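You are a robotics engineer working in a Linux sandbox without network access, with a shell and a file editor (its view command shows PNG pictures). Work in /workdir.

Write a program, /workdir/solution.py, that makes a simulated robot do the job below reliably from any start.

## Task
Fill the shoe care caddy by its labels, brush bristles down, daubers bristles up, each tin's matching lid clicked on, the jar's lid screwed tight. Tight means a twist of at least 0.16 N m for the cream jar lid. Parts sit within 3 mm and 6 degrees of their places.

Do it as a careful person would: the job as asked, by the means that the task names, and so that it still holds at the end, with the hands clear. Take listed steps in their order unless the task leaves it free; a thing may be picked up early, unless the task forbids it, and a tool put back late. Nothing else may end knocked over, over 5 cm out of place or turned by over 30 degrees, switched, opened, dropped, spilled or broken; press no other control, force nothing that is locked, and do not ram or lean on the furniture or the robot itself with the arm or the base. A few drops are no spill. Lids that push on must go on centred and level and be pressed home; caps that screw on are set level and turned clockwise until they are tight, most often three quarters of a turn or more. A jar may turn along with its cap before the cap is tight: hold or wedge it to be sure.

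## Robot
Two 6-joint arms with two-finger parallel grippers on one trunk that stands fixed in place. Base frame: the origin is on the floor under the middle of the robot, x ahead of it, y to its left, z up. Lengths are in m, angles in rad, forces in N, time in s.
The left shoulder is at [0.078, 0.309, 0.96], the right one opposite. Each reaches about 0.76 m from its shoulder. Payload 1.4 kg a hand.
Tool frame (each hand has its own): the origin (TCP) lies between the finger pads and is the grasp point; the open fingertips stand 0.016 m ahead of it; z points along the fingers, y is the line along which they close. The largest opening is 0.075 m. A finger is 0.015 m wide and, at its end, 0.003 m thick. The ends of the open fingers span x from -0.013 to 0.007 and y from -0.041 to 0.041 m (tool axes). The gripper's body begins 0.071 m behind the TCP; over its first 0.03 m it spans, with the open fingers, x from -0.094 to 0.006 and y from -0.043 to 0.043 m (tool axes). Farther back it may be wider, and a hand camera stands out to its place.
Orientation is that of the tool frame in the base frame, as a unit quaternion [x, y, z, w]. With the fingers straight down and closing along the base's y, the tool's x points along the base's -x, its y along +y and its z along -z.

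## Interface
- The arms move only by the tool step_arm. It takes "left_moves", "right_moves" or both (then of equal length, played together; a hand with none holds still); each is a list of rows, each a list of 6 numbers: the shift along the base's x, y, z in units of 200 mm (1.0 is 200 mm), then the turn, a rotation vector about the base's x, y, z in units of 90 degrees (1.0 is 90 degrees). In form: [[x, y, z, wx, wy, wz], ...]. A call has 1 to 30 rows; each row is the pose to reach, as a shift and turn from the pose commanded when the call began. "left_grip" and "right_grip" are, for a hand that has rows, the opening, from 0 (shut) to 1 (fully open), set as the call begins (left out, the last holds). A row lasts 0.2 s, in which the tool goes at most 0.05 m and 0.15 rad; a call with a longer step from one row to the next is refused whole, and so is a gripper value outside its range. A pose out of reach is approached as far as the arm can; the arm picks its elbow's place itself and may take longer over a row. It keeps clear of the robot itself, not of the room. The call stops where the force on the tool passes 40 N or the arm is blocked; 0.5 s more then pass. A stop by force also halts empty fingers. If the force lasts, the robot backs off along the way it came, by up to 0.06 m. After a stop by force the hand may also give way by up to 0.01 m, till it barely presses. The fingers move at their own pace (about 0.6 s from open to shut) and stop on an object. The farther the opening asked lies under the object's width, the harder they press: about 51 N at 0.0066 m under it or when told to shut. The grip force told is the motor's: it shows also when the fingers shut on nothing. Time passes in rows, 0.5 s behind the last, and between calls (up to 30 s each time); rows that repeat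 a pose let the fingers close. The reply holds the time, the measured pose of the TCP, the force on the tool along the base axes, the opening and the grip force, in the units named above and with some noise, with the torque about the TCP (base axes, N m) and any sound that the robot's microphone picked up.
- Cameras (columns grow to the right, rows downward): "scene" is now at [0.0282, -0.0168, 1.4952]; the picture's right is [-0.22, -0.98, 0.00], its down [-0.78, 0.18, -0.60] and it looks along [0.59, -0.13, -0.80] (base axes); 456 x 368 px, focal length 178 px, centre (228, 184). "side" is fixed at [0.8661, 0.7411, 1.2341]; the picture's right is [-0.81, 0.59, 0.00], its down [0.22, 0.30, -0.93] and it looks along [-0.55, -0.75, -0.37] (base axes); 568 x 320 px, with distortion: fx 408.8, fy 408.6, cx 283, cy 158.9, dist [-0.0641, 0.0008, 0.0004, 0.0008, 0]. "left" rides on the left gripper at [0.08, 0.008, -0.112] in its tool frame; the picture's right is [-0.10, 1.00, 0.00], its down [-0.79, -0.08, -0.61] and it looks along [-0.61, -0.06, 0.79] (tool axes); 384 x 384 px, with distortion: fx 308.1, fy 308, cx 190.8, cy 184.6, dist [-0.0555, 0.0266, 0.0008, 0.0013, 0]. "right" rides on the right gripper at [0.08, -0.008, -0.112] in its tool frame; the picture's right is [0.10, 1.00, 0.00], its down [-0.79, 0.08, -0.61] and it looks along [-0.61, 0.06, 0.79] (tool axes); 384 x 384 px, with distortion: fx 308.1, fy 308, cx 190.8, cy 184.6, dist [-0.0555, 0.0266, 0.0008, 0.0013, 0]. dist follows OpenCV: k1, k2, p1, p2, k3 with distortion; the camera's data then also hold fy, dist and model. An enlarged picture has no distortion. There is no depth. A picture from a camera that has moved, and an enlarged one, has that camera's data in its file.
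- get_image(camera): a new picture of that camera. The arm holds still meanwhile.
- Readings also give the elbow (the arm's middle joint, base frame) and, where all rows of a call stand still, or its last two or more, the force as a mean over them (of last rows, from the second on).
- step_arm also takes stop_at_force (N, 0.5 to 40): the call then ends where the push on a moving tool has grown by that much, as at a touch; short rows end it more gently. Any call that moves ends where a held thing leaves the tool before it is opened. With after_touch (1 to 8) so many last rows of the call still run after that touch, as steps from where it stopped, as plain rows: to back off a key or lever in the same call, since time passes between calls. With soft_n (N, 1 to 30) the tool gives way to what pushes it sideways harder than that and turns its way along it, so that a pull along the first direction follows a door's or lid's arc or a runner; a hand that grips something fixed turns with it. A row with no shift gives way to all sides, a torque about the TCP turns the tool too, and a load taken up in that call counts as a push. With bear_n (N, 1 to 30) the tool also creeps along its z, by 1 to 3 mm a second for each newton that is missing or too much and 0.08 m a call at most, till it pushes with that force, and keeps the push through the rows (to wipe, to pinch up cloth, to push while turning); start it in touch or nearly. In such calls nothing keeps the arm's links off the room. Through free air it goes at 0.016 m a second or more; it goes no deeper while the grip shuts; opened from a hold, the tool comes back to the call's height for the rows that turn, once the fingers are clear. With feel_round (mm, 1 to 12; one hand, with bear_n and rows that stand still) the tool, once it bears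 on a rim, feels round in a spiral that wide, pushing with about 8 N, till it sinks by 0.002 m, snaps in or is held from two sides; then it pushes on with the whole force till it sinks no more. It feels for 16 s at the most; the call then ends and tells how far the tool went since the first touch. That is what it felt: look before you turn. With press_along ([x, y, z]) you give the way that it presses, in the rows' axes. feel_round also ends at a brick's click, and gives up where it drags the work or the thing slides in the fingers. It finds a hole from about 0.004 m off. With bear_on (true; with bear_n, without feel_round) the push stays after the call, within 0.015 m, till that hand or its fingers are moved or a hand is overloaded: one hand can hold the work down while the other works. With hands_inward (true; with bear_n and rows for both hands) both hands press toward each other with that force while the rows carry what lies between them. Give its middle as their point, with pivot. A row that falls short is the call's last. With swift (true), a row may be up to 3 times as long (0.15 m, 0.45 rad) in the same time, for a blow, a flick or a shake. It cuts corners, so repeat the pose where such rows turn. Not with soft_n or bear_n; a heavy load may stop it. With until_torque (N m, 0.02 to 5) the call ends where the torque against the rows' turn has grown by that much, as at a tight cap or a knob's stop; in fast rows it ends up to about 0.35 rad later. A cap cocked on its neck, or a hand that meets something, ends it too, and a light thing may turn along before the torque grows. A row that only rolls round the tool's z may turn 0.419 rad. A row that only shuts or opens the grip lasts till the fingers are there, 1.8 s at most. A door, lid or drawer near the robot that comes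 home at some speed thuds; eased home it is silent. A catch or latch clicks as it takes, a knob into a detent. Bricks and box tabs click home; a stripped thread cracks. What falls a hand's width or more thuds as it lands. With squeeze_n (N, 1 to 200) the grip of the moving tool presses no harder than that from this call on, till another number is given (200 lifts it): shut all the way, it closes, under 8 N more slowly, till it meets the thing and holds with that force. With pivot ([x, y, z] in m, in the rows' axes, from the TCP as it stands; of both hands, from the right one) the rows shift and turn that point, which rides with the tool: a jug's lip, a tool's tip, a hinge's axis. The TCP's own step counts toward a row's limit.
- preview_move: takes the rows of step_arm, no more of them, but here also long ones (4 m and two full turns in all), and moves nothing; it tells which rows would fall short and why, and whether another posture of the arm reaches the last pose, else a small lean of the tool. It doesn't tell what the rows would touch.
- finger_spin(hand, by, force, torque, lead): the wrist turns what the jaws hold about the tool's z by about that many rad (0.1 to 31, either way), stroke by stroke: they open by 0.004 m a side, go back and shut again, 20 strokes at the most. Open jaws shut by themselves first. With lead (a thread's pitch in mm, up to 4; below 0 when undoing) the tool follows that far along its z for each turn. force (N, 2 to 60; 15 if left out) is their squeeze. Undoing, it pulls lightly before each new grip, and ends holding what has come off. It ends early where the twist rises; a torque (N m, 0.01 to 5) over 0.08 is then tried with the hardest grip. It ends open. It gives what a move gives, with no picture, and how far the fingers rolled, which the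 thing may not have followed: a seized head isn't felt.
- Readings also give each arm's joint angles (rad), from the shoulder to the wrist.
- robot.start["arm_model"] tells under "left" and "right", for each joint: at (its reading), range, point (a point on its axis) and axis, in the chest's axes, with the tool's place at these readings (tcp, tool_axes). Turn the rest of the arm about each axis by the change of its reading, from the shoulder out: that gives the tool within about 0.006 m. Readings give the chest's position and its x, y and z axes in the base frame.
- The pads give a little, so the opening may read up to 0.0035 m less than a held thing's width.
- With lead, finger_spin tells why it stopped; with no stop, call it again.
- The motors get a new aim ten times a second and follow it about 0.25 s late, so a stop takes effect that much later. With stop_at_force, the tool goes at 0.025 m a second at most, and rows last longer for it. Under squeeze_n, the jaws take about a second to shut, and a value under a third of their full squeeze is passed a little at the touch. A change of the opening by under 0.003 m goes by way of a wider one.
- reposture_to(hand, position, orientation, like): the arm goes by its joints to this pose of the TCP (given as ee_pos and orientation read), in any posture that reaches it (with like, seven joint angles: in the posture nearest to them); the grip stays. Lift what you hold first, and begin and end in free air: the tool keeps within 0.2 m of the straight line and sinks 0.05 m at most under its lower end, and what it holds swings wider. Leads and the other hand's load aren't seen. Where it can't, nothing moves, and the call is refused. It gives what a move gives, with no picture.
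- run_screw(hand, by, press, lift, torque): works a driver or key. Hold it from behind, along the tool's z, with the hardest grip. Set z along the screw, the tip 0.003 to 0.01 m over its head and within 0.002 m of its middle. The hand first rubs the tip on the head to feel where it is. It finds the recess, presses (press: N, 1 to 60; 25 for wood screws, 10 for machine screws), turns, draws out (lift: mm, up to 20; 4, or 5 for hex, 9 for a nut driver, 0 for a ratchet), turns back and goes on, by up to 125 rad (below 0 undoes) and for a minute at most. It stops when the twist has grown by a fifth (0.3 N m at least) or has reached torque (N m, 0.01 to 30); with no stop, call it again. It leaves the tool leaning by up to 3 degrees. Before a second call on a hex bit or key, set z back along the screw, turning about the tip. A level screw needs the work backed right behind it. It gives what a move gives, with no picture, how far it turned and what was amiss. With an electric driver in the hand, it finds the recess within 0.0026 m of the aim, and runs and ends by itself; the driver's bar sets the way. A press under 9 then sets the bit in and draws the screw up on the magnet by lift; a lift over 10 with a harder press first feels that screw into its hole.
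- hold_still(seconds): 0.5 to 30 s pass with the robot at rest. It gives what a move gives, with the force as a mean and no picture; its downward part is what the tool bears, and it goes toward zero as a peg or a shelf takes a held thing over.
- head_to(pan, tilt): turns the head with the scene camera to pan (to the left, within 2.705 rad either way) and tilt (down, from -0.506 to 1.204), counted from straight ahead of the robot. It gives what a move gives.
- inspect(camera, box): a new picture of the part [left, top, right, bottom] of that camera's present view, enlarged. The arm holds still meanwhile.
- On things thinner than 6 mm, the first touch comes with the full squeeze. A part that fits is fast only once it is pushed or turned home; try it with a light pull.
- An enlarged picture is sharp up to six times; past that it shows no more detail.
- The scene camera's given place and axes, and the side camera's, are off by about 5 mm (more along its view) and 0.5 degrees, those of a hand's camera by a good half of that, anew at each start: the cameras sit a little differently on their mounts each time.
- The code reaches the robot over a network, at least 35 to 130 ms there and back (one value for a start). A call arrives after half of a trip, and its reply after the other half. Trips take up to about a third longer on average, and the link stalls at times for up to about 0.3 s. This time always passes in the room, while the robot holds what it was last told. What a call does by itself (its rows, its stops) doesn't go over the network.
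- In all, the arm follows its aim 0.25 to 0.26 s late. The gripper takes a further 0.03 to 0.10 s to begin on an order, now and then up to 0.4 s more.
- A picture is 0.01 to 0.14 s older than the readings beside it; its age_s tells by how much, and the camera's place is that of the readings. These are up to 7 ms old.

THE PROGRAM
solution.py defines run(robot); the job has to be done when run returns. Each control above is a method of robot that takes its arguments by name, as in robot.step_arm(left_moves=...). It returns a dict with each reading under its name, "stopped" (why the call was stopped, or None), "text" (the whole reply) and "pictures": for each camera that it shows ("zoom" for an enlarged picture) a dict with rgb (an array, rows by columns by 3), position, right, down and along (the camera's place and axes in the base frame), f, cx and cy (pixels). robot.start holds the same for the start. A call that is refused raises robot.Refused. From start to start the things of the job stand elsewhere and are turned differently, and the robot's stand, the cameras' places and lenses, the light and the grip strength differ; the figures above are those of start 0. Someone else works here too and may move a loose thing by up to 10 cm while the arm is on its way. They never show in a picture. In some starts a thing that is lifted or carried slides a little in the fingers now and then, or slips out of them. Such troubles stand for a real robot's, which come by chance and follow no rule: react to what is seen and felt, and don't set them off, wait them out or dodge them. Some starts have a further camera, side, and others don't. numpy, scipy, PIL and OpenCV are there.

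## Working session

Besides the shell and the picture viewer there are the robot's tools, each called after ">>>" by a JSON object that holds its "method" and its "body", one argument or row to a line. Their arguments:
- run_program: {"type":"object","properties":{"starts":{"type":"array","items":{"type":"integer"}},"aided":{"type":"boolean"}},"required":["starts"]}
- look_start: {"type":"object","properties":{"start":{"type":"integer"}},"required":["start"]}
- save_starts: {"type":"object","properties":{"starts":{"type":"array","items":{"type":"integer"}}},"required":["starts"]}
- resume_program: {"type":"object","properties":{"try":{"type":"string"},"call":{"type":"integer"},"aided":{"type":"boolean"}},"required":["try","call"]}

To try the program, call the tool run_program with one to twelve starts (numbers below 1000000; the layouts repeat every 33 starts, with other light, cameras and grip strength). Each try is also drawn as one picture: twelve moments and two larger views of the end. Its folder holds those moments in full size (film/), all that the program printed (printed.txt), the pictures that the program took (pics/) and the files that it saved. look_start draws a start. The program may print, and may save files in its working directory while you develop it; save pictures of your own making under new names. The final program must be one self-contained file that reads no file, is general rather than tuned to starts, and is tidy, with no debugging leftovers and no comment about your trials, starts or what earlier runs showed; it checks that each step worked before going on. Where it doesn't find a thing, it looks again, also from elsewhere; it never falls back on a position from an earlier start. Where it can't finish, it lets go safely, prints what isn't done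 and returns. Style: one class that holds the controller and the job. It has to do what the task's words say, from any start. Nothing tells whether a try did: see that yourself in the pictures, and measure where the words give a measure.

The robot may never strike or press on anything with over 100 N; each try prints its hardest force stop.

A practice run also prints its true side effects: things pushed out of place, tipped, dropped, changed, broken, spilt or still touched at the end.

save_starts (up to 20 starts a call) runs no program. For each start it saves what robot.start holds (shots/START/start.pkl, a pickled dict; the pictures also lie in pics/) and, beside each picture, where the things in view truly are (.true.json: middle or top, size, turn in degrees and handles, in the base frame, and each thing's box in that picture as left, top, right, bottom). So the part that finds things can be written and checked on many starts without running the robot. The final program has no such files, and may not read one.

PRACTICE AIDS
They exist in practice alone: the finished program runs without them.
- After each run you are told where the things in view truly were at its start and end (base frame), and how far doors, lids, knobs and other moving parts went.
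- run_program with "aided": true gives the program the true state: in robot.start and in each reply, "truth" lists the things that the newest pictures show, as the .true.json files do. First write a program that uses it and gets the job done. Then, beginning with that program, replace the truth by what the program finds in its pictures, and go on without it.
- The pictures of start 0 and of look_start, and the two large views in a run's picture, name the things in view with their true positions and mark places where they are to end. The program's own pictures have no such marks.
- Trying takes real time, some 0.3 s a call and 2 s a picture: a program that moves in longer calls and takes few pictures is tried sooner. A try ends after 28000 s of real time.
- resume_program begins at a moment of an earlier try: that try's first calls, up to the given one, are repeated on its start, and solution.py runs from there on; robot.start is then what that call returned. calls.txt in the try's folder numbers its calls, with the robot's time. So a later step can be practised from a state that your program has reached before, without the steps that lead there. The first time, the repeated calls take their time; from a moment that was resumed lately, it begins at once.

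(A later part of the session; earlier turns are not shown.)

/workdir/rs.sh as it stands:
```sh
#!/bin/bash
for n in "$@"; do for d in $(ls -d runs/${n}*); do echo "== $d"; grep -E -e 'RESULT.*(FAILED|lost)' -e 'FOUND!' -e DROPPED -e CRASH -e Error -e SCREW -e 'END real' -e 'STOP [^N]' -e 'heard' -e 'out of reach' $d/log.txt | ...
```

>>> {"method": "run_program", "body": {
  "starts": [204,207,211,213,214,216,217,219,222,226,227,228],
  "aided": true
}}

```text
start 204: the program ran to its end; ended at 1066 s after 649 calls; force stops 0; side effects: none; picture: runs/051_start204/film.png
truly, at the start (base frame, m): black wax tin middle [0.323, 0.147, 0.772], turned -118.0 degrees; brown wax tin middle [0.465, 0.245, 0.775], turned -90.0 degrees; red wax tin middle [0.54, 0.155, 0.775], turned -90.0 degrees; shoe cream jar middle [0.552, 0.285, 0.787], turned 170.0 degrees; horsehair brush middle [0.463, -0.482, 0.779], turned -5.0 degrees; suede block middle [0.564, -0.445, 0.778], turned 135.0 degrees; black dauber middle [0.458, 0.131, 0.811], turned 178.0 degrees; white dauber middle [0.43, 0.09, 0.811], turned -90.0 degrees; black wax lid middle [0.545, -0.335, 0.769], turned -90.0 degrees; brown wax lid middle [0.327, -0.288, 0.767], turned 27.0 degrees; red wax lid middle [0.344, -0.442, 0.769], turned -86.0 degrees; cream jar lid middle [0.346, 0.294, 0.769], turned 72.0 degrees; shoe care caddy middle [0.485, -0.1, 0.782], turned -90.0 degrees; shoe care work board middle [0.465, -0.1, 0.768], turned -90.0 degrees
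truly, at the end (base frame, m): black wax tin middle [0.45, 0.012, 0.785], turned 88.0 degrees; brown wax tin middle [0.449, -0.063, 0.785], turned -133.0 degrees; red wax tin middle [0.449, -0.137, 0.785], turned -136.0 degrees; shoe cream jar middle [0.449, -0.211, 0.797], turned 96.0 degrees; horsehair brush middle [0.548, -0.016, 0.789], turned 90.0 degrees; suede block middle [0.549, -0.121, 0.788], turned -90.0 degrees; black dauber middle [0.551, -0.174, 0.821], turned 134.0 degrees; white dauber middle [0.552, -0.224, 0.821], turned -121.0 degrees; black wax lid middle [0.45, 0.012, 0.794], turned -44.0 degrees; brown wax lid middle [0.449, -0.063, 0.794], turned 144.0 degrees; red wax lid middle [0.449, -0.137, 0.794], turned -46.0 degrees; cream jar lid middle [0.449, -0.211, 0.819], turned 119.0 degrees
truly, parts that move: spray trigger turns from 0 (shut) to 20 (open) degrees: -0 at the start, -0 to -0 on the way, -0 at the end
The caddy is filled and all lids are on.

start 207: the program ran to its end; ended at 1016 s after 578 calls; force stops 0; side effects: none; picture: runs/051_start207/film.png
truly, at the start (base frame, m): black wax tin middle [0.288, 0.191, 0.775], turned -58.0 degrees; brown wax tin middle [0.381, 0.243, 0.775], turned -108.0 degrees; red wax tin middle [0.49, 0.205, 0.775], turned -90.0 degrees; shoe cream jar middle [0.495, 0.337, 0.787], turned -69.0 degrees; horsehair brush middle [0.48, -0.365, 0.779], turned 0.0 degrees; suede block middle [0.298, -0.186, 0.778], turned 24.0 degrees; black dauber middle [0.419, 0.14, 0.811], turned 101.0 degrees; white dauber middle [0.38, 0.14, 0.811], turned -90.0 degrees; black wax lid middle [0.495, -0.285, 0.769], turned -90.0 degrees; brown wax lid middle [0.315, -0.301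, 0.769], turned 65.0 degrees; red wax lid middle [0.336, -0.429, 0.769], turned -133.0 degrees; cream jar lid middle [0.265, 0.281, 0.764], turned -110.0 degrees; shoe care caddy middle [0.435, -0.05, 0.782], turned -90.0 degrees; shoe care work board middle [0.415, -0.05, 0.768], turned -90.0 degrees; lower side post middle [0.684, 0.142, 0.832], turned -88.0 degrees; spare rack shelf middle [0.69, 0.312, 0.758], turned -94.0 degrees
truly, at the end (base frame, m): black wax tin middle [0.399, 0.062, 0.785], turned 2.0 degrees; brown wax tin middle [0.399, -0.013, 0.785], turned -135.0 degrees; red wax tin middle [0.399, -0.087, 0.785], turned -136.0 degrees; shoe cream jar middle [0.398, -0.161, 0.797], turned 174.0 degrees; horsehair brush middle [0.501, 0.033, 0.789], turned 90.0 degrees; suede block middle [0.499, -0.071, 0.788], turned 90.0 degrees; black dauber middle [0.501, -0.124, 0.821], turned 132.0 degrees; white dauber middle [0.501, -0.174, 0.821], turned -166.0 degrees; black wax lid middle [0.399, 0.062, 0.794], turned 137.0 degrees; brown wax lid middle [0.399, -0.013, 0.794], turned 139.0 degrees; red wax lid middle [0.399, -0.087, 0.794], turned -59.0 degrees; cream jar lid middle [0.398, -0.161, 0.819], turned -96.0 degrees; measuring jug middle [0.1, -0.88, 0.872], turned 110.0 degrees
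truly, parts that move: spray trigger turns from 0 (shut) to 20 (open) degrees: -0 at the start, -0 to -0 on the way, -0 at the end
The caddy is filled and all lids are on.

start 211: the program ran to its end; ended at 1307 s after 735 calls; force stops 0; side effects: none; picture: runs/051_start211/film.png
truly, at the start (base frame, m): black wax tin middle [0.39, 0.255, 0.775], turned -90.0 degrees; brown wax tin middle [0.482, 0.437, 0.764], turned 100.0 degrees; red wax tin middle [0.525, 0.232, 0.775], turned -42.0 degrees; shoe cream jar middle [0.55, 0.345, 0.787], turned -90.0 degrees; horsehair brush middle [0.53, -0.315, 0.779], turned 0.0 degrees; suede block middle [0.637, 0.089, 0.763], turned -95.0 degrees; black dauber middle [0.456, 0.213, 0.811], turned 174.0 degrees; white dauber middle [0.405, 0.193, 0.811], turned -92.0 degrees; black wax lid middle [0.545, -0.235, 0.769], turned -90.0 degrees; brown wax lid middle [0.325, -0.199, 0.766], turned 156.0 degrees; red wax lid middle [0.339, -0.349, 0.769], turned 109.0 degrees; cream jar lid middle [0.354, 0.361, 0.769], turned 38.0 degrees; shoe care work board middle [0.465, 0.0, 0.768], turned -90.0 degrees; shoe care caddy middle [0.485, 0.0, 0.782], turned -90.0 degrees; spray trigger middle [0.722, -0.412, 0.948], turned to -0.0 degrees (shut 0.0, open 20.0); shoe cleaner spray bottle middle [0.696, -0.414, 0.872], turned -174.0 degrees
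truly, at the end (base frame, m): black wax tin middle [0.449, 0.111, 0.785], turned 166.0 degrees; brown wax tin middle [0.449, 0.037, 0.785], turned -22.0 degrees; red wax tin middle [0.449, -0.037, 0.785], turned -132.0 degrees; shoe cream jar middle [0.449, -0.112, 0.797], turned -177.0 degrees; horsehair brush middle [0.549, 0.084, 0.789], turned 91.0 degrees; suede block middle [0.549, -0.021, 0.788], turned -90.0 degrees; black dauber middle [0.551, -0.074, 0.821], turned -171.0 degrees; white dauber middle [0.551, -0.124, 0.821], turned -170.0 degrees; black wax lid middle [0.449, 0.111, 0.794], turned -45.0 degrees; brown wax lid middle [0.449, 0.037, 0.794], turned -55.0 degrees; red wax lid middle [0.449, -0.037, 0.794], turned 169.0 degrees; cream jar lid middle [0.449, -0.112, 0.819], turned 42.0 degrees; measuring jug middle [0.15, -0.83, 0.872], turned 110.0 degrees
truly, parts that move: spray trigger turns from 0 (shut) to 20 (open) degrees: -0 at the start, -0 to -0 on the way, -0 at the end
The caddy is filled and all lids are on.

start 213: the program ran to its end; ended at 1027 s after 521 calls; force stops 0; side effects: none; picture: runs/051_start213/film.png
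truly, at the start (base frame, m): black wax tin middle [0.339, 0.106, 0.775], turned -148.0 degrees; brown wax tin middle [0.365, 0.195, 0.775], turned -90.0 degrees; red wax tin middle [0.44, 0.105, 0.775], turned -90.0 degrees; shoe cream jar middle [0.418, 0.32, 0.772], turned -178.0 degrees; horsehair brush middle [0.434, -0.512, 0.779], turned 93.0 degrees; suede block middle [0.378, -0.576, 0.767], turned -170.0 degrees; black dauber middle [0.395, 0.04, 0.811], turned -90.0 degrees; white dauber middle [0.27, 0.075, 0.811], turned -80.0 degrees; black wax lid middle [0.445, -0.385, 0.769], turned -90.0 degrees; brown wax lid middle [0.224, -0.449, 0.766], turned -69.0 degrees; red wax lid middle [0.254, -0.537, 0.769], turned 7.0 degrees; cream jar lid middle [0.246, 0.192, 0.769], turned 170.0 degrees; shoe care caddy middle [0.385, -0.15, 0.782], turned -90.0 degrees; shoe care work board middle [0.365, -0.15, 0.768], turned -90.0 degrees; loose side post middle [0.661, -0.105, 0.926], turned -112.0 degrees; lower side post middle [0.641, -0.2, 0.832], turned -88.0 degrees
truly, at the end (base frame, m): black wax tin middle [0.349, -0.04, 0.785], turned 138.0 degrees; brown wax tin middle [0.348, -0.113, 0.785], turned -10.0 degrees; red wax tin middle [0.348, -0.187, 0.785], turned -132.0 degrees; shoe cream jar middle [0.349, -0.261, 0.797], turned -45.0 degrees; horsehair brush middle [0.449, -0.068, 0.789], turned -90.0 degrees; suede block middle [0.45, -0.171, 0.788], turned -90.0 degrees; black dauber middle [0.451, -0.224, 0.821], turned -105.0 degrees; white dauber middle [0.451, -0.274, 0.821], turned -122.0 degrees; black wax lid middle [0.349, -0.04, 0.794], turned 61.0 degrees; brown wax lid middle [0.348, -0.113, 0.794], turned -7.0 degrees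; red wax lid middle [0.348, -0.187, 0.794], turned 67.0 degrees; cream jar lid middle [0.349, -0.261, 0.819], turned -82.0 degrees
The caddy is filled and all lids are on.

start 214: the program ran to its end; ended at 953 s after 532 calls; force stops 0; side effects: none; picture: runs/051_start214/film.png
truly, at the start (base frame, m): black wax tin middle [0.436, 0.166, 0.775], turned 53.0 degrees; brown wax tin middle [0.465, 0.245, 0.775], turned -90.0 degrees; red wax tin middle [0.546, 0.17, 0.775], turned -2.0 degrees; shoe cream jar middle [0.544, 0.254, 0.787], turned 44.0 degrees; horsehair brush middle [0.515, -0.453, 0.779], turned 94.0 degrees; suede block middle [0.35, -0.467, 0.778], turned 142.0 degrees; black dauber middle [0.495, 0.09, 0.811], turned -90.0 degrees; white dauber middle [0.404, 0.082, 0.811], turned -107.0 degrees; black wax lid middle [0.545, -0.335, 0.769], turned -90.0 degrees; brown wax lid middle [0.328, -0.387, 0.767], turned -49.0 degrees; red wax lid middle [0.418, -0.491, 0.769], turned -95.0 degrees; cream jar lid middle [0.371, 0.298, 0.769], turned 95.0 degrees; shoe care caddy middle [0.485, -0.1, 0.782], turned -90.0 degrees; shoe care work board middle [0.465, -0.1, 0.768], turned -90.0 degrees
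truly, at the end (base frame, m): black wax tin middle [0.449, 0.011, 0.785], turned 3.0 degrees; brown wax tin middle [0.449, -0.063, 0.785], turned -135.0 degrees; red wax tin middle [0.449, -0.138, 0.785], turned -33.0 degrees; shoe cream jar middle [0.449, -0.21, 0.797], turned -56.0 degrees; horsehair brush middle [0.551, -0.018, 0.789], turned -90.0 degrees; suede block middle [0.55, -0.121, 0.788], turned 90.0 degrees; black dauber middle [0.551, -0.174, 0.821], turned -121.0 degrees; white dauber middle [0.551, -0.224, 0.821], turned -152.0 degrees; black wax lid middle [0.449, 0.011, 0.794], turned -59.0 degrees; brown wax lid middle [0.449, -0.063, 0.794], turned -61.0 degrees; red wax lid middle [0.449, -0.138, 0.794], turned -49.0 degrees; cream jar lid middle [0.449, -0.21, 0.819], turned 114.0 degrees
truly, parts that move: spray trigger turns from 0 (shut) to 20 (open) degrees: -0 at the start, -0 to -0 on the way, -0 at the end
The caddy is filled and all lids are on.

start 216: the program ran to its end; ended at 1530 s after 864 calls; force stops 0; side effects: none; picture: runs/051_start216/film.png
truly, at the start (base frame, m): black wax tin middle [0.332, 0.166, 0.775], turned 96.0 degrees; brown wax tin middle [0.411, 0.317, 0.775], turned 70.0 degrees; red wax tin middle [0.48, 0.214, 0.775], turned -179.0 degrees; shoe cream jar middle [0.492, 0.42, 0.772], turned -1.0 degrees; horsehair brush middle [0.492, -0.421, 0.779], turned -83.0 degrees; suede block middle [0.586, -0.027, 0.763], turned -67.0 degrees; black dauber middle [0.445, 0.14, 0.811], turned -90.0 degrees; white dauber middle [0.404, 0.147, 0.811], turned 10.0 degrees; black wax lid middle [0.495, -0.285, 0.769], turned -90.0 degrees; brown wax lid middle [0.375, -0.307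, 0.769], turned 55.0 degrees; red wax lid middle [0.406, -0.408, 0.769], turned -108.0 degrees; cream jar lid middle [0.309, 0.347, 0.769], turned 167.0 degrees; shoe care caddy middle [0.435, -0.05, 0.782], turned -90.0 degrees; shoe care work board middle [0.415, -0.05, 0.768], turned -90.0 degrees; lower side post middle [0.691, -0.1, 0.832], turned -88.0 degrees; loose side post middle [0.711, -0.005, 0.926], turned -112.0 degrees
truly, at the end (base frame, m): black wax tin middle [0.4, 0.062, 0.785], turned 81.0 degrees; brown wax tin middle [0.399, -0.014, 0.785], turned 9.0 degrees; red wax tin middle [0.399, -0.087, 0.785], turned 126.0 degrees; shoe cream jar middle [0.399, -0.16, 0.797], turned 178.0 degrees; horsehair brush middle [0.498, 0.031, 0.789], turned 89.0 degrees; suede block middle [0.499, -0.07, 0.788], turned 90.0 degrees; black dauber middle [0.501, -0.124, 0.821], turned 166.0 degrees; white dauber middle [0.501, -0.174, 0.821], turned -32.0 degrees; black wax lid middle [0.4, 0.062, 0.794], turned 120.0 degrees; brown wax lid middle [0.399, -0.014, 0.794], turned 114.0 degrees; red wax lid middle [0.399, -0.087, 0.794], turned -19.0 degrees; cream jar lid middle [0.399, -0.16, 0.819], turned 168.0 degrees; measuring jug middle [0.1, -0.88, 0.872], turned 110.0 degrees
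truly, parts that move: spray trigger turns from 0 (shut) to 20 (open) degrees: -0 at the start, -0 to -0 on the way, -0 at the end
The caddy is filled and all lids are on.

start 217: the program ran to its end; ended at 1030 s after 557 calls; force stops 0; side effects: none; picture: runs/051_start217/film.png
truly, at the start (base frame, m): black wax tin middle [0.311, 0.206, 0.775], turned -78.0 degrees; brown wax tin middle [0.331, 0.375, 0.77], turned -3.0 degrees; red wax tin middle [0.434, 0.234, 0.775], turned 1.0 degrees; shoe cream jar middle [0.451, 0.332, 0.787], turned -89.0 degrees; horsehair brush middle [0.407, -0.452, 0.779], turned 72.0 degrees; suede block middle [0.518, -0.145, 0.772], turned -43.0 degrees; black dauber middle [0.395, 0.14, 0.811], turned -90.0 degrees; white dauber middle [0.33, 0.14, 0.811], turned -90.0 degrees; black wax lid middle [0.46, -0.327, 0.769], turned 95.0 degrees; brown wax lid middle [0.241, -0.322, 0.769], turned 87.0 degrees; red wax lid middle [0.287, -0.441, 0.769], turned 13.0 degrees; cream jar lid middle [0.25, 0.36, 0.767], turned -74.0 degrees; shoe care work board middle [0.365, -0.05, 0.768], turned -90.0 degrees; shoe care caddy middle [0.385, -0.05, 0.782], turned -90.0 degrees; spray trigger middle [0.623, -0.461, 0.948], turned to -0.0 degrees (shut 0.0, open 20.0); shoe cleaner spray bottle middle [0.596, -0.464, 0.872], turned -174.0 degrees
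truly, at the end (base frame, m): black wax tin middle [0.349, 0.061, 0.785], turned 123.0 degrees; brown wax tin middle [0.349, -0.013, 0.785], turned -138.0 degrees; red wax tin middle [0.349, -0.088, 0.785], turned 2.0 degrees; shoe cream jar middle [0.349, -0.16, 0.797], turned 119.0 degrees; horsehair brush middle [0.449, 0.032, 0.789], turned -90.0 degrees; suede block middle [0.449, -0.071, 0.788], turned 90.0 degrees; black dauber middle [0.451, -0.124, 0.821], turned -149.0 degrees; white dauber middle [0.451, -0.174, 0.821], turned -90.0 degrees; black wax lid middle [0.349, 0.061, 0.794], turned -160.0 degrees; brown wax lid middle [0.349, -0.013, 0.794], turned -124.0 degrees; red wax lid middle [0.349, -0.088, 0.794], turned 103.0 degrees; cream jar lid middle [0.349, -0.16, 0.819], turned 31.0 degrees; spray trigger middle [0.623, -0.461, 0.948], turned to -0.0 degrees (shut 0.0, open 20.0)
truly, parts that move: spray trigger turns from 0 (shut) to 20 (open) degrees: -0 at the start, -0 to -0 on the way, -0 at the end
The caddy is filled and all lids are on.

start 219: the program ran to its end; ended at 1141 s after 600 calls; force stops 0; side effects: none; picture: runs/051_start219/film.png
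truly, at the start (base frame, m): black wax tin middle [0.236, 0.129, 0.775], turned -48.0 degrees; brown wax tin middle [0.361, 0.19, 0.775], turned 73.0 degrees; red wax tin middle [0.44, 0.155, 0.775], turned -90.0 degrees; shoe cream jar middle [0.45, 0.245, 0.787], turned -90.0 degrees; horsehair brush middle [0.365, -0.377, 0.779], turned -85.0 degrees; suede block middle [0.536, -0.099, 0.763], turned -122.0 degrees; black dauber middle [0.419, 0.091, 0.811], turned -75.0 degrees; white dauber middle [0.33, 0.09, 0.811], turned -90.0 degrees; black wax lid middle [0.445, -0.335, 0.769], turned -90.0 degrees; brown wax lid middle [0.228, -0.335, 0.768], turned 43.0 degrees; red wax lid middle [0.313, -0.524, 0.765], turned -69.0 degrees; cream jar lid middle [0.229, 0.329, 0.764], turned -47.0 degrees; shoe care caddy middle [0.385, -0.1, 0.782], turned -90.0 degrees; shoe care work board middle [0.365, -0.1, 0.768], turned -90.0 degrees; lower side post middle [0.634, 0.092, 0.832], turned -88.0 degrees; loose side post middle [0.661, -0.055, 0.926], turned -112.0 degrees
truly, at the end (base frame, m): black wax tin middle [0.349, 0.011, 0.785], turned 164.0 degrees; brown wax tin middle [0.35, -0.063, 0.785], turned 28.0 degrees; red wax tin middle [0.349, -0.137, 0.785], turned -43.0 degrees; shoe cream jar middle [0.349, -0.21, 0.797], turned 140.0 degrees; horsehair brush middle [0.449, -0.017, 0.789], turned 90.0 degrees; suede block middle [0.449, -0.121, 0.788], turned 91.0 degrees; black dauber middle [0.452, -0.174, 0.821], turned -104.0 degrees; white dauber middle [0.451, -0.223, 0.821], turned -165.0 degrees; black wax lid middle [0.349, 0.011, 0.794], turned 1.0 degrees; brown wax lid middle [0.35, -0.063, 0.794], turned 102.0 degrees; red wax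 lid middle [0.349, -0.137, 0.794], turned 49.0 degrees; cream jar lid middle [0.349, -0.21, 0.819], turned 15.0 degrees
The caddy is filled and all lids are on.

start 222: the program ran to its end; ended at 1179 s after 651 calls; force stops 0; side effects: none; picture: runs/051_start222/film.png
truly, at the start (base frame, m): black wax tin middle [0.257, 0.212, 0.775], turned -163.0 degrees; brown wax tin middle [0.342, 0.31, 0.775], turned -42.0 degrees; red wax tin middle [0.44, 0.205, 0.775], turned -90.0 degrees; shoe cream jar middle [0.458, 0.417, 0.772], turned 177.0 degrees; horsehair brush middle [0.424, -0.417, 0.779], turned 131.0 degrees; suede block middle [0.235, -0.056, 0.778], turned 131.0 degrees; black dauber middle [0.395, 0.14, 0.811], turned -90.0 degrees; white dauber middle [0.364, 0.187, 0.811], turned -112.0 degrees; black wax lid middle [0.445, -0.285, 0.769], turned -90.0 degrees; brown wax lid middle [0.223, -0.292, 0.766], turned -58.0 degrees; red wax lid middle [0.286, -0.402, 0.769], turned 171.0 degrees; cream jar lid middle [0.232, 0.359, 0.765], turned 139.0 degrees; shoe care caddy middle [0.385, -0.05, 0.782], turned -90.0 degrees; shoe care work board middle [0.365, -0.05, 0.768], turned -90.0 degrees; lower side post middle [0.634, 0.142, 0.832], turned -88.0 degrees; lower side post middle [0.641, -0.1, 0.832], turned -88.0 degrees
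truly, at the end (base frame, m): black wax tin middle [0.349, 0.061, 0.785], turned -132.0 degrees; brown wax tin middle [0.349, -0.013, 0.785], turned -87.0 degrees; red wax tin middle [0.349, -0.088, 0.785], turned -50.0 degrees; shoe cream jar middle [0.35, -0.161, 0.797], turned -17.0 degrees; horsehair brush middle [0.451, 0.034, 0.789], turned -90.0 degrees; suede block middle [0.45, -0.07, 0.788], turned 90.0 degrees; black dauber middle [0.451, -0.124, 0.821], turned -151.0 degrees; white dauber middle [0.451, -0.174, 0.821], turned 157.0 degrees; black wax lid middle [0.349, 0.061, 0.794], turned 3.0 degrees; brown wax lid middle [0.349, -0.013, 0.794], turned -72.0 degrees; red wax lid middle [0.349, -0.088, 0.794], turned -100.0 degrees; cream jar lid middle [0.35, -0.161, 0.819], turned -98.0 degrees; spray trigger middle [0.623, -0.461, 0.948], turned to -0.0 degrees (shut 0.0, open 20.0)
truly, parts that move: spray trigger turns from 0 (shut) to 20 (open) degrees: -0 at the start, -0 to -0 on the way, -0 at the end
The caddy is filled and all lids are on.

start 226: the program ran to its end; ended at 1016 s after 574 calls; force stops 0; side effects: none; picture: runs/051_start226/film.png
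truly, at the start (base frame, m): black wax tin middle [0.216, 0.187, 0.77], turned -126.0 degrees; brown wax tin middle [0.323, 0.386, 0.764], turned 101.0 degrees; red wax tin middle [0.44, 0.205, 0.775], turned -90.0 degrees; shoe cream jar middle [0.436, 0.268, 0.787], turned 93.0 degrees; horsehair brush middle [0.432, -0.394, 0.779], turned 4.0 degrees; suede block middle [0.246, -0.374, 0.778], turned 40.0 degrees; black dauber middle [0.395, 0.14, 0.811], turned -90.0 degrees; white dauber middle [0.292, 0.131, 0.811], turned -83.0 degrees; black wax lid middle [0.454, -0.292, 0.769], turned 167.0 degrees; brown wax lid middle [0.221, -0.209, 0.765], turned 167.0 degrees; red wax lid middle [0.317, -0.363, 0.769], turned 165.0 degrees; cream jar lid middle [0.228, 0.275, 0.768], turned -5.0 degrees; spray trigger middle [0.622, -0.462, 0.948], turned to -0.0 degrees (shut 0.0, open 20.0); shoe cleaner spray bottle middle [0.596, -0.464, 0.872], turned -174.0 degrees; leather loafer middle [0.649, -0.389, 0.819], turned -50.0 degrees; shoe care caddy middle [0.385, -0.05, 0.782], turned -90.0 degrees
truly, at the end (base frame, m): black wax tin middle [0.348, 0.061, 0.785], turned -146.0 degrees; brown wax tin middle [0.348, -0.014, 0.785], turned -33.0 degrees; red wax tin middle [0.349, -0.088, 0.785], turned 158.0 degrees; shoe cream jar middle [0.349, -0.16, 0.797], turned -39.0 degrees; horsehair brush middle [0.451, 0.034, 0.789], turned 90.0 degrees; suede block middle [0.449, -0.071, 0.788], turned -90.0 degrees; black dauber middle [0.451, -0.124, 0.821], turned -112.0 degrees; white dauber middle [0.451, -0.174, 0.821], turned -126.0 degrees; black wax lid middle [0.348, 0.061, 0.794], turned 32.0 degrees; brown wax lid middle [0.348, -0.014, 0.794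], turned -160.0 degrees; red wax lid middle [0.349, -0.088, 0.794], turned -119.0 degrees; cream jar lid middle [0.349, -0.16, 0.819], turned 75.0 degrees; spray trigger middle [0.622, -0.462, 0.948], turned to -0.0 degrees (shut 0.0, open 20.0)
truly, parts that move: spray trigger turns from 0 (shut) to 20 (open) degrees: -0 at the start, -0 to -0 on the way, -0 at the end
The caddy is filled and all lids are on.

start 227: the program ran to its end; ended at 1119 s after 583 calls; force stops 0; side effects: none; picture: runs/051_start227/film.png
truly, at the start (base frame, m): black wax tin middle [0.301, 0.017, 0.775], turned -165.0 degrees; brown wax tin middle [0.407, 0.23, 0.77], turned -96.0 degrees; red wax tin middle [0.503, 0.036, 0.775], turned -6.0 degrees; shoe cream jar middle [0.515, 0.267, 0.772], turned -7.0 degrees; horsehair brush middle [0.48, -0.515, 0.779], turned 0.0 degrees; suede block middle [0.295, -0.596, 0.778], turned -9.0 degrees; black dauber middle [0.445, -0.01, 0.811], turned -90.0 degrees; white dauber middle [0.38, -0.01, 0.811], turned -90.0 degrees; black wax lid middle [0.472, -0.421, 0.769], turned -120.0 degrees; brown wax lid middle [0.283, -0.401, 0.769], turned -17.0 degrees; red wax lid middle [0.311, -0.497, 0.769], turned 120.0 degrees; cream jar lid middle [0.267, 0.14, 0.764], turned 80.0 degrees; shoe care caddy middle [0.435, -0.2, 0.782], turned -90.0 degrees; shoe care work board middle [0.415, -0.2, 0.768], turned -90.0 degrees; loose side post middle [0.711, -0.155, 0.926], turned -112.0 degrees; lower side post middle [0.691, -0.25, 0.832], turned -88.0 degrees
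truly, at the end (base frame, m): black wax tin middle [0.398, -0.089, 0.785], turned -102.0 degrees; brown wax tin middle [0.399, -0.164, 0.785], turned 117.0 degrees; red wax tin middle [0.399, -0.237, 0.785], turned -36.0 degrees; shoe cream jar middle [0.399, -0.311, 0.797], turned -19.0 degrees; horsehair brush middle [0.501, -0.116, 0.789], turned 90.0 degrees; suede block middle [0.499, -0.221, 0.788], turned 90.0 degrees; black dauber middle [0.501, -0.274, 0.821], turned -148.0 degrees; white dauber middle [0.501, -0.325, 0.821], turned -90.0 degrees; black wax lid middle [0.398, -0.089, 0.794], turned -45.0 degrees; brown wax lid middle [0.399, -0.164, 0.794], turned 57.0 degrees; red wax lid middle [0.399, -0.237, 0.794], turned 179.0 degrees; cream jar lid middle [0.399, -0.311, 0.819], turned 95.0 degrees
truly, parts that move: spray trigger turns from 0 (shut) to 20 (open) degrees: -0 at the start, -0 to -0 on the way, -0 at the end
The caddy is filled and all lids are on.

start 228: the program ran to its end; ended at 1036 s after 583 calls; force stops 0; side effects: none; picture: runs/051_start228/film.png
truly, at the start (base frame, m): black wax tin middle [0.239, 0.172, 0.775], turned -101.0 degrees; brown wax tin middle [0.365, 0.245, 0.775], turned -90.0 degrees; red wax tin middle [0.434, 0.163, 0.775], turned -176.0 degrees; shoe cream jar middle [0.446, 0.27, 0.787], turned 26.0 degrees; horsehair brush middle [0.431, -0.494, 0.779], turned 79.0 degrees; suede block middle [0.22, -0.075, 0.774], turned 45.0 degrees; black dauber middle [0.395, 0.09, 0.811], turned -90.0 degrees; white dauber middle [0.346, 0.117, 0.811], turned 111.0 degrees; black wax lid middle [0.442, -0.356, 0.769], turned -23.0 degrees; brown wax lid middle [0.228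, -0.379, 0.767], turned 4.0 degrees; red wax lid middle [0.316, -0.486, 0.769], turned -23.0 degrees; cream jar lid middle [0.275, 0.307, 0.769], turned 71.0 degrees; shoe care caddy middle [0.385, -0.1, 0.782], turned -90.0 degrees; shoe care work board middle [0.365, -0.1, 0.768], turned -90.0 degrees; loose side post middle [0.661, -0.055, 0.926], turned -112.0 degrees; lower side post middle [0.641, -0.15, 0.832], turned -88.0 degrees
truly, at the end (base frame, m): black wax tin middle [0.348, 0.011, 0.785], turned -162.0 degrees; brown wax tin middle [0.348, -0.063, 0.785], turned -120.0 degrees; red wax tin middle [0.349, -0.138, 0.785], turned 93.0 degrees; shoe cream jar middle [0.349, -0.21, 0.797], turned -105.0 degrees; horsehair brush middle [0.449, -0.017, 0.789], turned -90.0 degrees; suede block middle [0.449, -0.121, 0.788], turned 90.0 degrees; black dauber middle [0.451, -0.174, 0.821], turned -135.0 degrees; white dauber middle [0.451, -0.224, 0.821], turned 21.0 degrees; black wax lid middle [0.348, 0.011, 0.794], turned 69.0 degrees; brown wax lid middle [0.348, -0.063, 0.794], turned 108.0 degrees; red wax lid middle [0.349, -0.138, 0.794], turned 22.0 degrees; cream jar lid middle [0.349, -0.21, 0.819], turned -45.0 degrees; spray trigger middle [0.622, -0.512, 0.948], turned to -0.0 degrees (shut 0.0, open 20.0)
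truly, parts that move: spray trigger turns from 0 (shut) to 20 (open) degrees: -0 at the start, -0 to -0 on the way, -0 at the end
The caddy is filled and all lids are on.
```

```bash
cd /workdir && cp dev/job.py bak/job_051.py && ./rs.sh 051 | grep -v -e 'arm was blocked' | cut -c1-170
```

```text
== runs/051_start204
  86  178.9   CALL step_arm {'bear_n': 9, 'feel_round': 4, 'press_along': [0, 0, -1]} STOP stopped in row 3 (right hand): it sank and bears again, or is held from two sid
  95  189.0 RESULT suede block rH1.0@40 FAILED calls 51 (64.8 -18.8 14.4 t6.3) true [ 65. -22.  31.] t7 y-90.0 est-true [-0.3  1.3  0.3]
 562  921.7 SCREW True drag 0.09 rel 359.0
 649 1065.6 END real 1411 s cpu 130 undone []
== runs/051_start207
 479  833.0 SCREW True drag 0.11 rel 360.0
 493  863.8 RESULT black dauber rH1.5@35 lost calls 5  
 578 1015.9 END real 1393 s cpu 149 undone []
== runs/051_start211
 602 1089.2 SCREW True drag 0.08 rel 361.0
 615 1115.7 RESULT black dauber lH0.4@40 lost calls 4  
 735 1306.6 END real 1575 s cpu 178 undone []
== runs/051_start213
 438  880.4 SCREW True drag 0.10500000000000001 rel 360.0
 521 1026.3 END real 1355 s cpu 170 undone []
== runs/051_start214
 246  456.9 RESULT red tin lH0.5@30 lost calls 4  
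 456  816.8 SCREW True drag 0.095 rel 359.0
 532  953.1 END real 1279 s cpu 117 undone []
== runs/051_start216
 557 1037.7 SCREW True drag 0.08 rel 360.0
 864 1529.6 END real 1759 s cpu 223 undone []
== runs/051_start217
  41  124.1 RESULT suede block rr4.9@55L33(20,-220,t0) FAILED calls 10 (128.7 -93.8 -4.3 t18.4) true [133. -95.  11.] t19 y-43.0 est-true [1.  1.7 0.8]
 144  313.0 RESULT black tin lH0.1@0 lost calls 3  
 477  897.5 SCREW True drag 0.11 rel 355.0
 557 1030.3 END real 1374 s cpu 159 undone []
== runs/051_start219
 516  992.7 SCREW True drag 0.09 rel 359.0
 600 1141.1 END real 1479 s cpu 182 undone []
== runs/051_start222
 454  824.6 RESULT black dauber lH0.2@35 lost calls 5  
 642 1165.1 SCREW True drag 0.095 rel 360.0
 651 1178.4 END real 1529 s cpu 204 undone []
== runs/051_start226
 127  248.3 RESULT black tin lr2.9@-45(-60,270,t12) lost calls 23  
 468  830.6 RESULT white dauber rH0.4@-20 FAILED calls 34 (66.1 -127.5 9.8 t2.1) true [  66. -124.   60.] t0 y-126.0 est-true [-0.1 -1.7 -1.3]
 565 1003.2 SCREW True drag 0.09 rel 360.0
 574 1016.2 END real 1392 s cpu 155 undone []
== runs/051_start227
 230  449.2   CALL step_arm {'bear_n': 9, 'feel_round': 4, 'press_along': [0, 0, -1]} STOP stopped in row 3 (left hand): it sank and bears again, or is held from two side
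 496  968.8 SCREW True drag 0.09 rel 360.0
 583 1118.6 END real 1468 s cpu 209 undone []
== runs/051_start228
 499  894.0 SCREW True drag 0.11 rel 360.0
 583 1035.4 END real 1371 s cpu 139 undone []
```

```bash
cd /workdir; ls; wc -l src/*.py dev/job.py; cat build.py; cat wrap.py; cat rs.sh lg.sh
```

```text
bak
build.py
dev
dropwrap.py
ed.py
lg.sh
pics
rs.sh
runs
shots
solution.py
src
start0
tab.py
up.py
v.png
v1.png
v2.png
wrap.py
   210 src/a_head.py
   101 src/a_head2.py
   244 src/b_tables.py
    18 src/c_aaa.py
   210 src/c_vision.py
   268 src/d_survey.py
   273 src/e_arm.py
   237 src/f_plan.py
   389 src/g_job.py
  1950 dev/job.py
  3900 total
import glob
s=''.join(open(f).read() for f in sorted(glob.glob('/workdir/src/*.py')))
open('/workdir/dev/job.py','w').write(s)
print(len(s.splitlines()),'lines')
import sys; sys.path.insert(0,'/workdir/dev')
from debug import *
def run(robot):
    Debug(robot).go()
#!/bin/bash
for n in "$@"; do for d in $(ls -d runs/${n}*); do echo "== $d"; grep -E -e 'RESULT.*(FAILED|lost)' -e 'FOUND!' -e DROPPED -e CRASH -e Error -e SCREW -e 'END real' -e 'STOP [^N]' -e 'heard' -e 'out of reach' $d/log.txt | grep -v "'snap'" | cut -c1-190; done; done
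#!/bin/bash
# lg.sh RUN from to
awk -v a=${2:-0} -v b=${3:-99999} '$1>=a && $1<=b' runs/$1*/log.txt | grep -v -e 'STOP None {.hardest' -e follow -e CHECKP ${4:+-e "$4"} | sed -E 's/ sd \[.*//; s/^ *([0-9]+) +[0-9.]+ +/\1 /' | cut -c1-165
```

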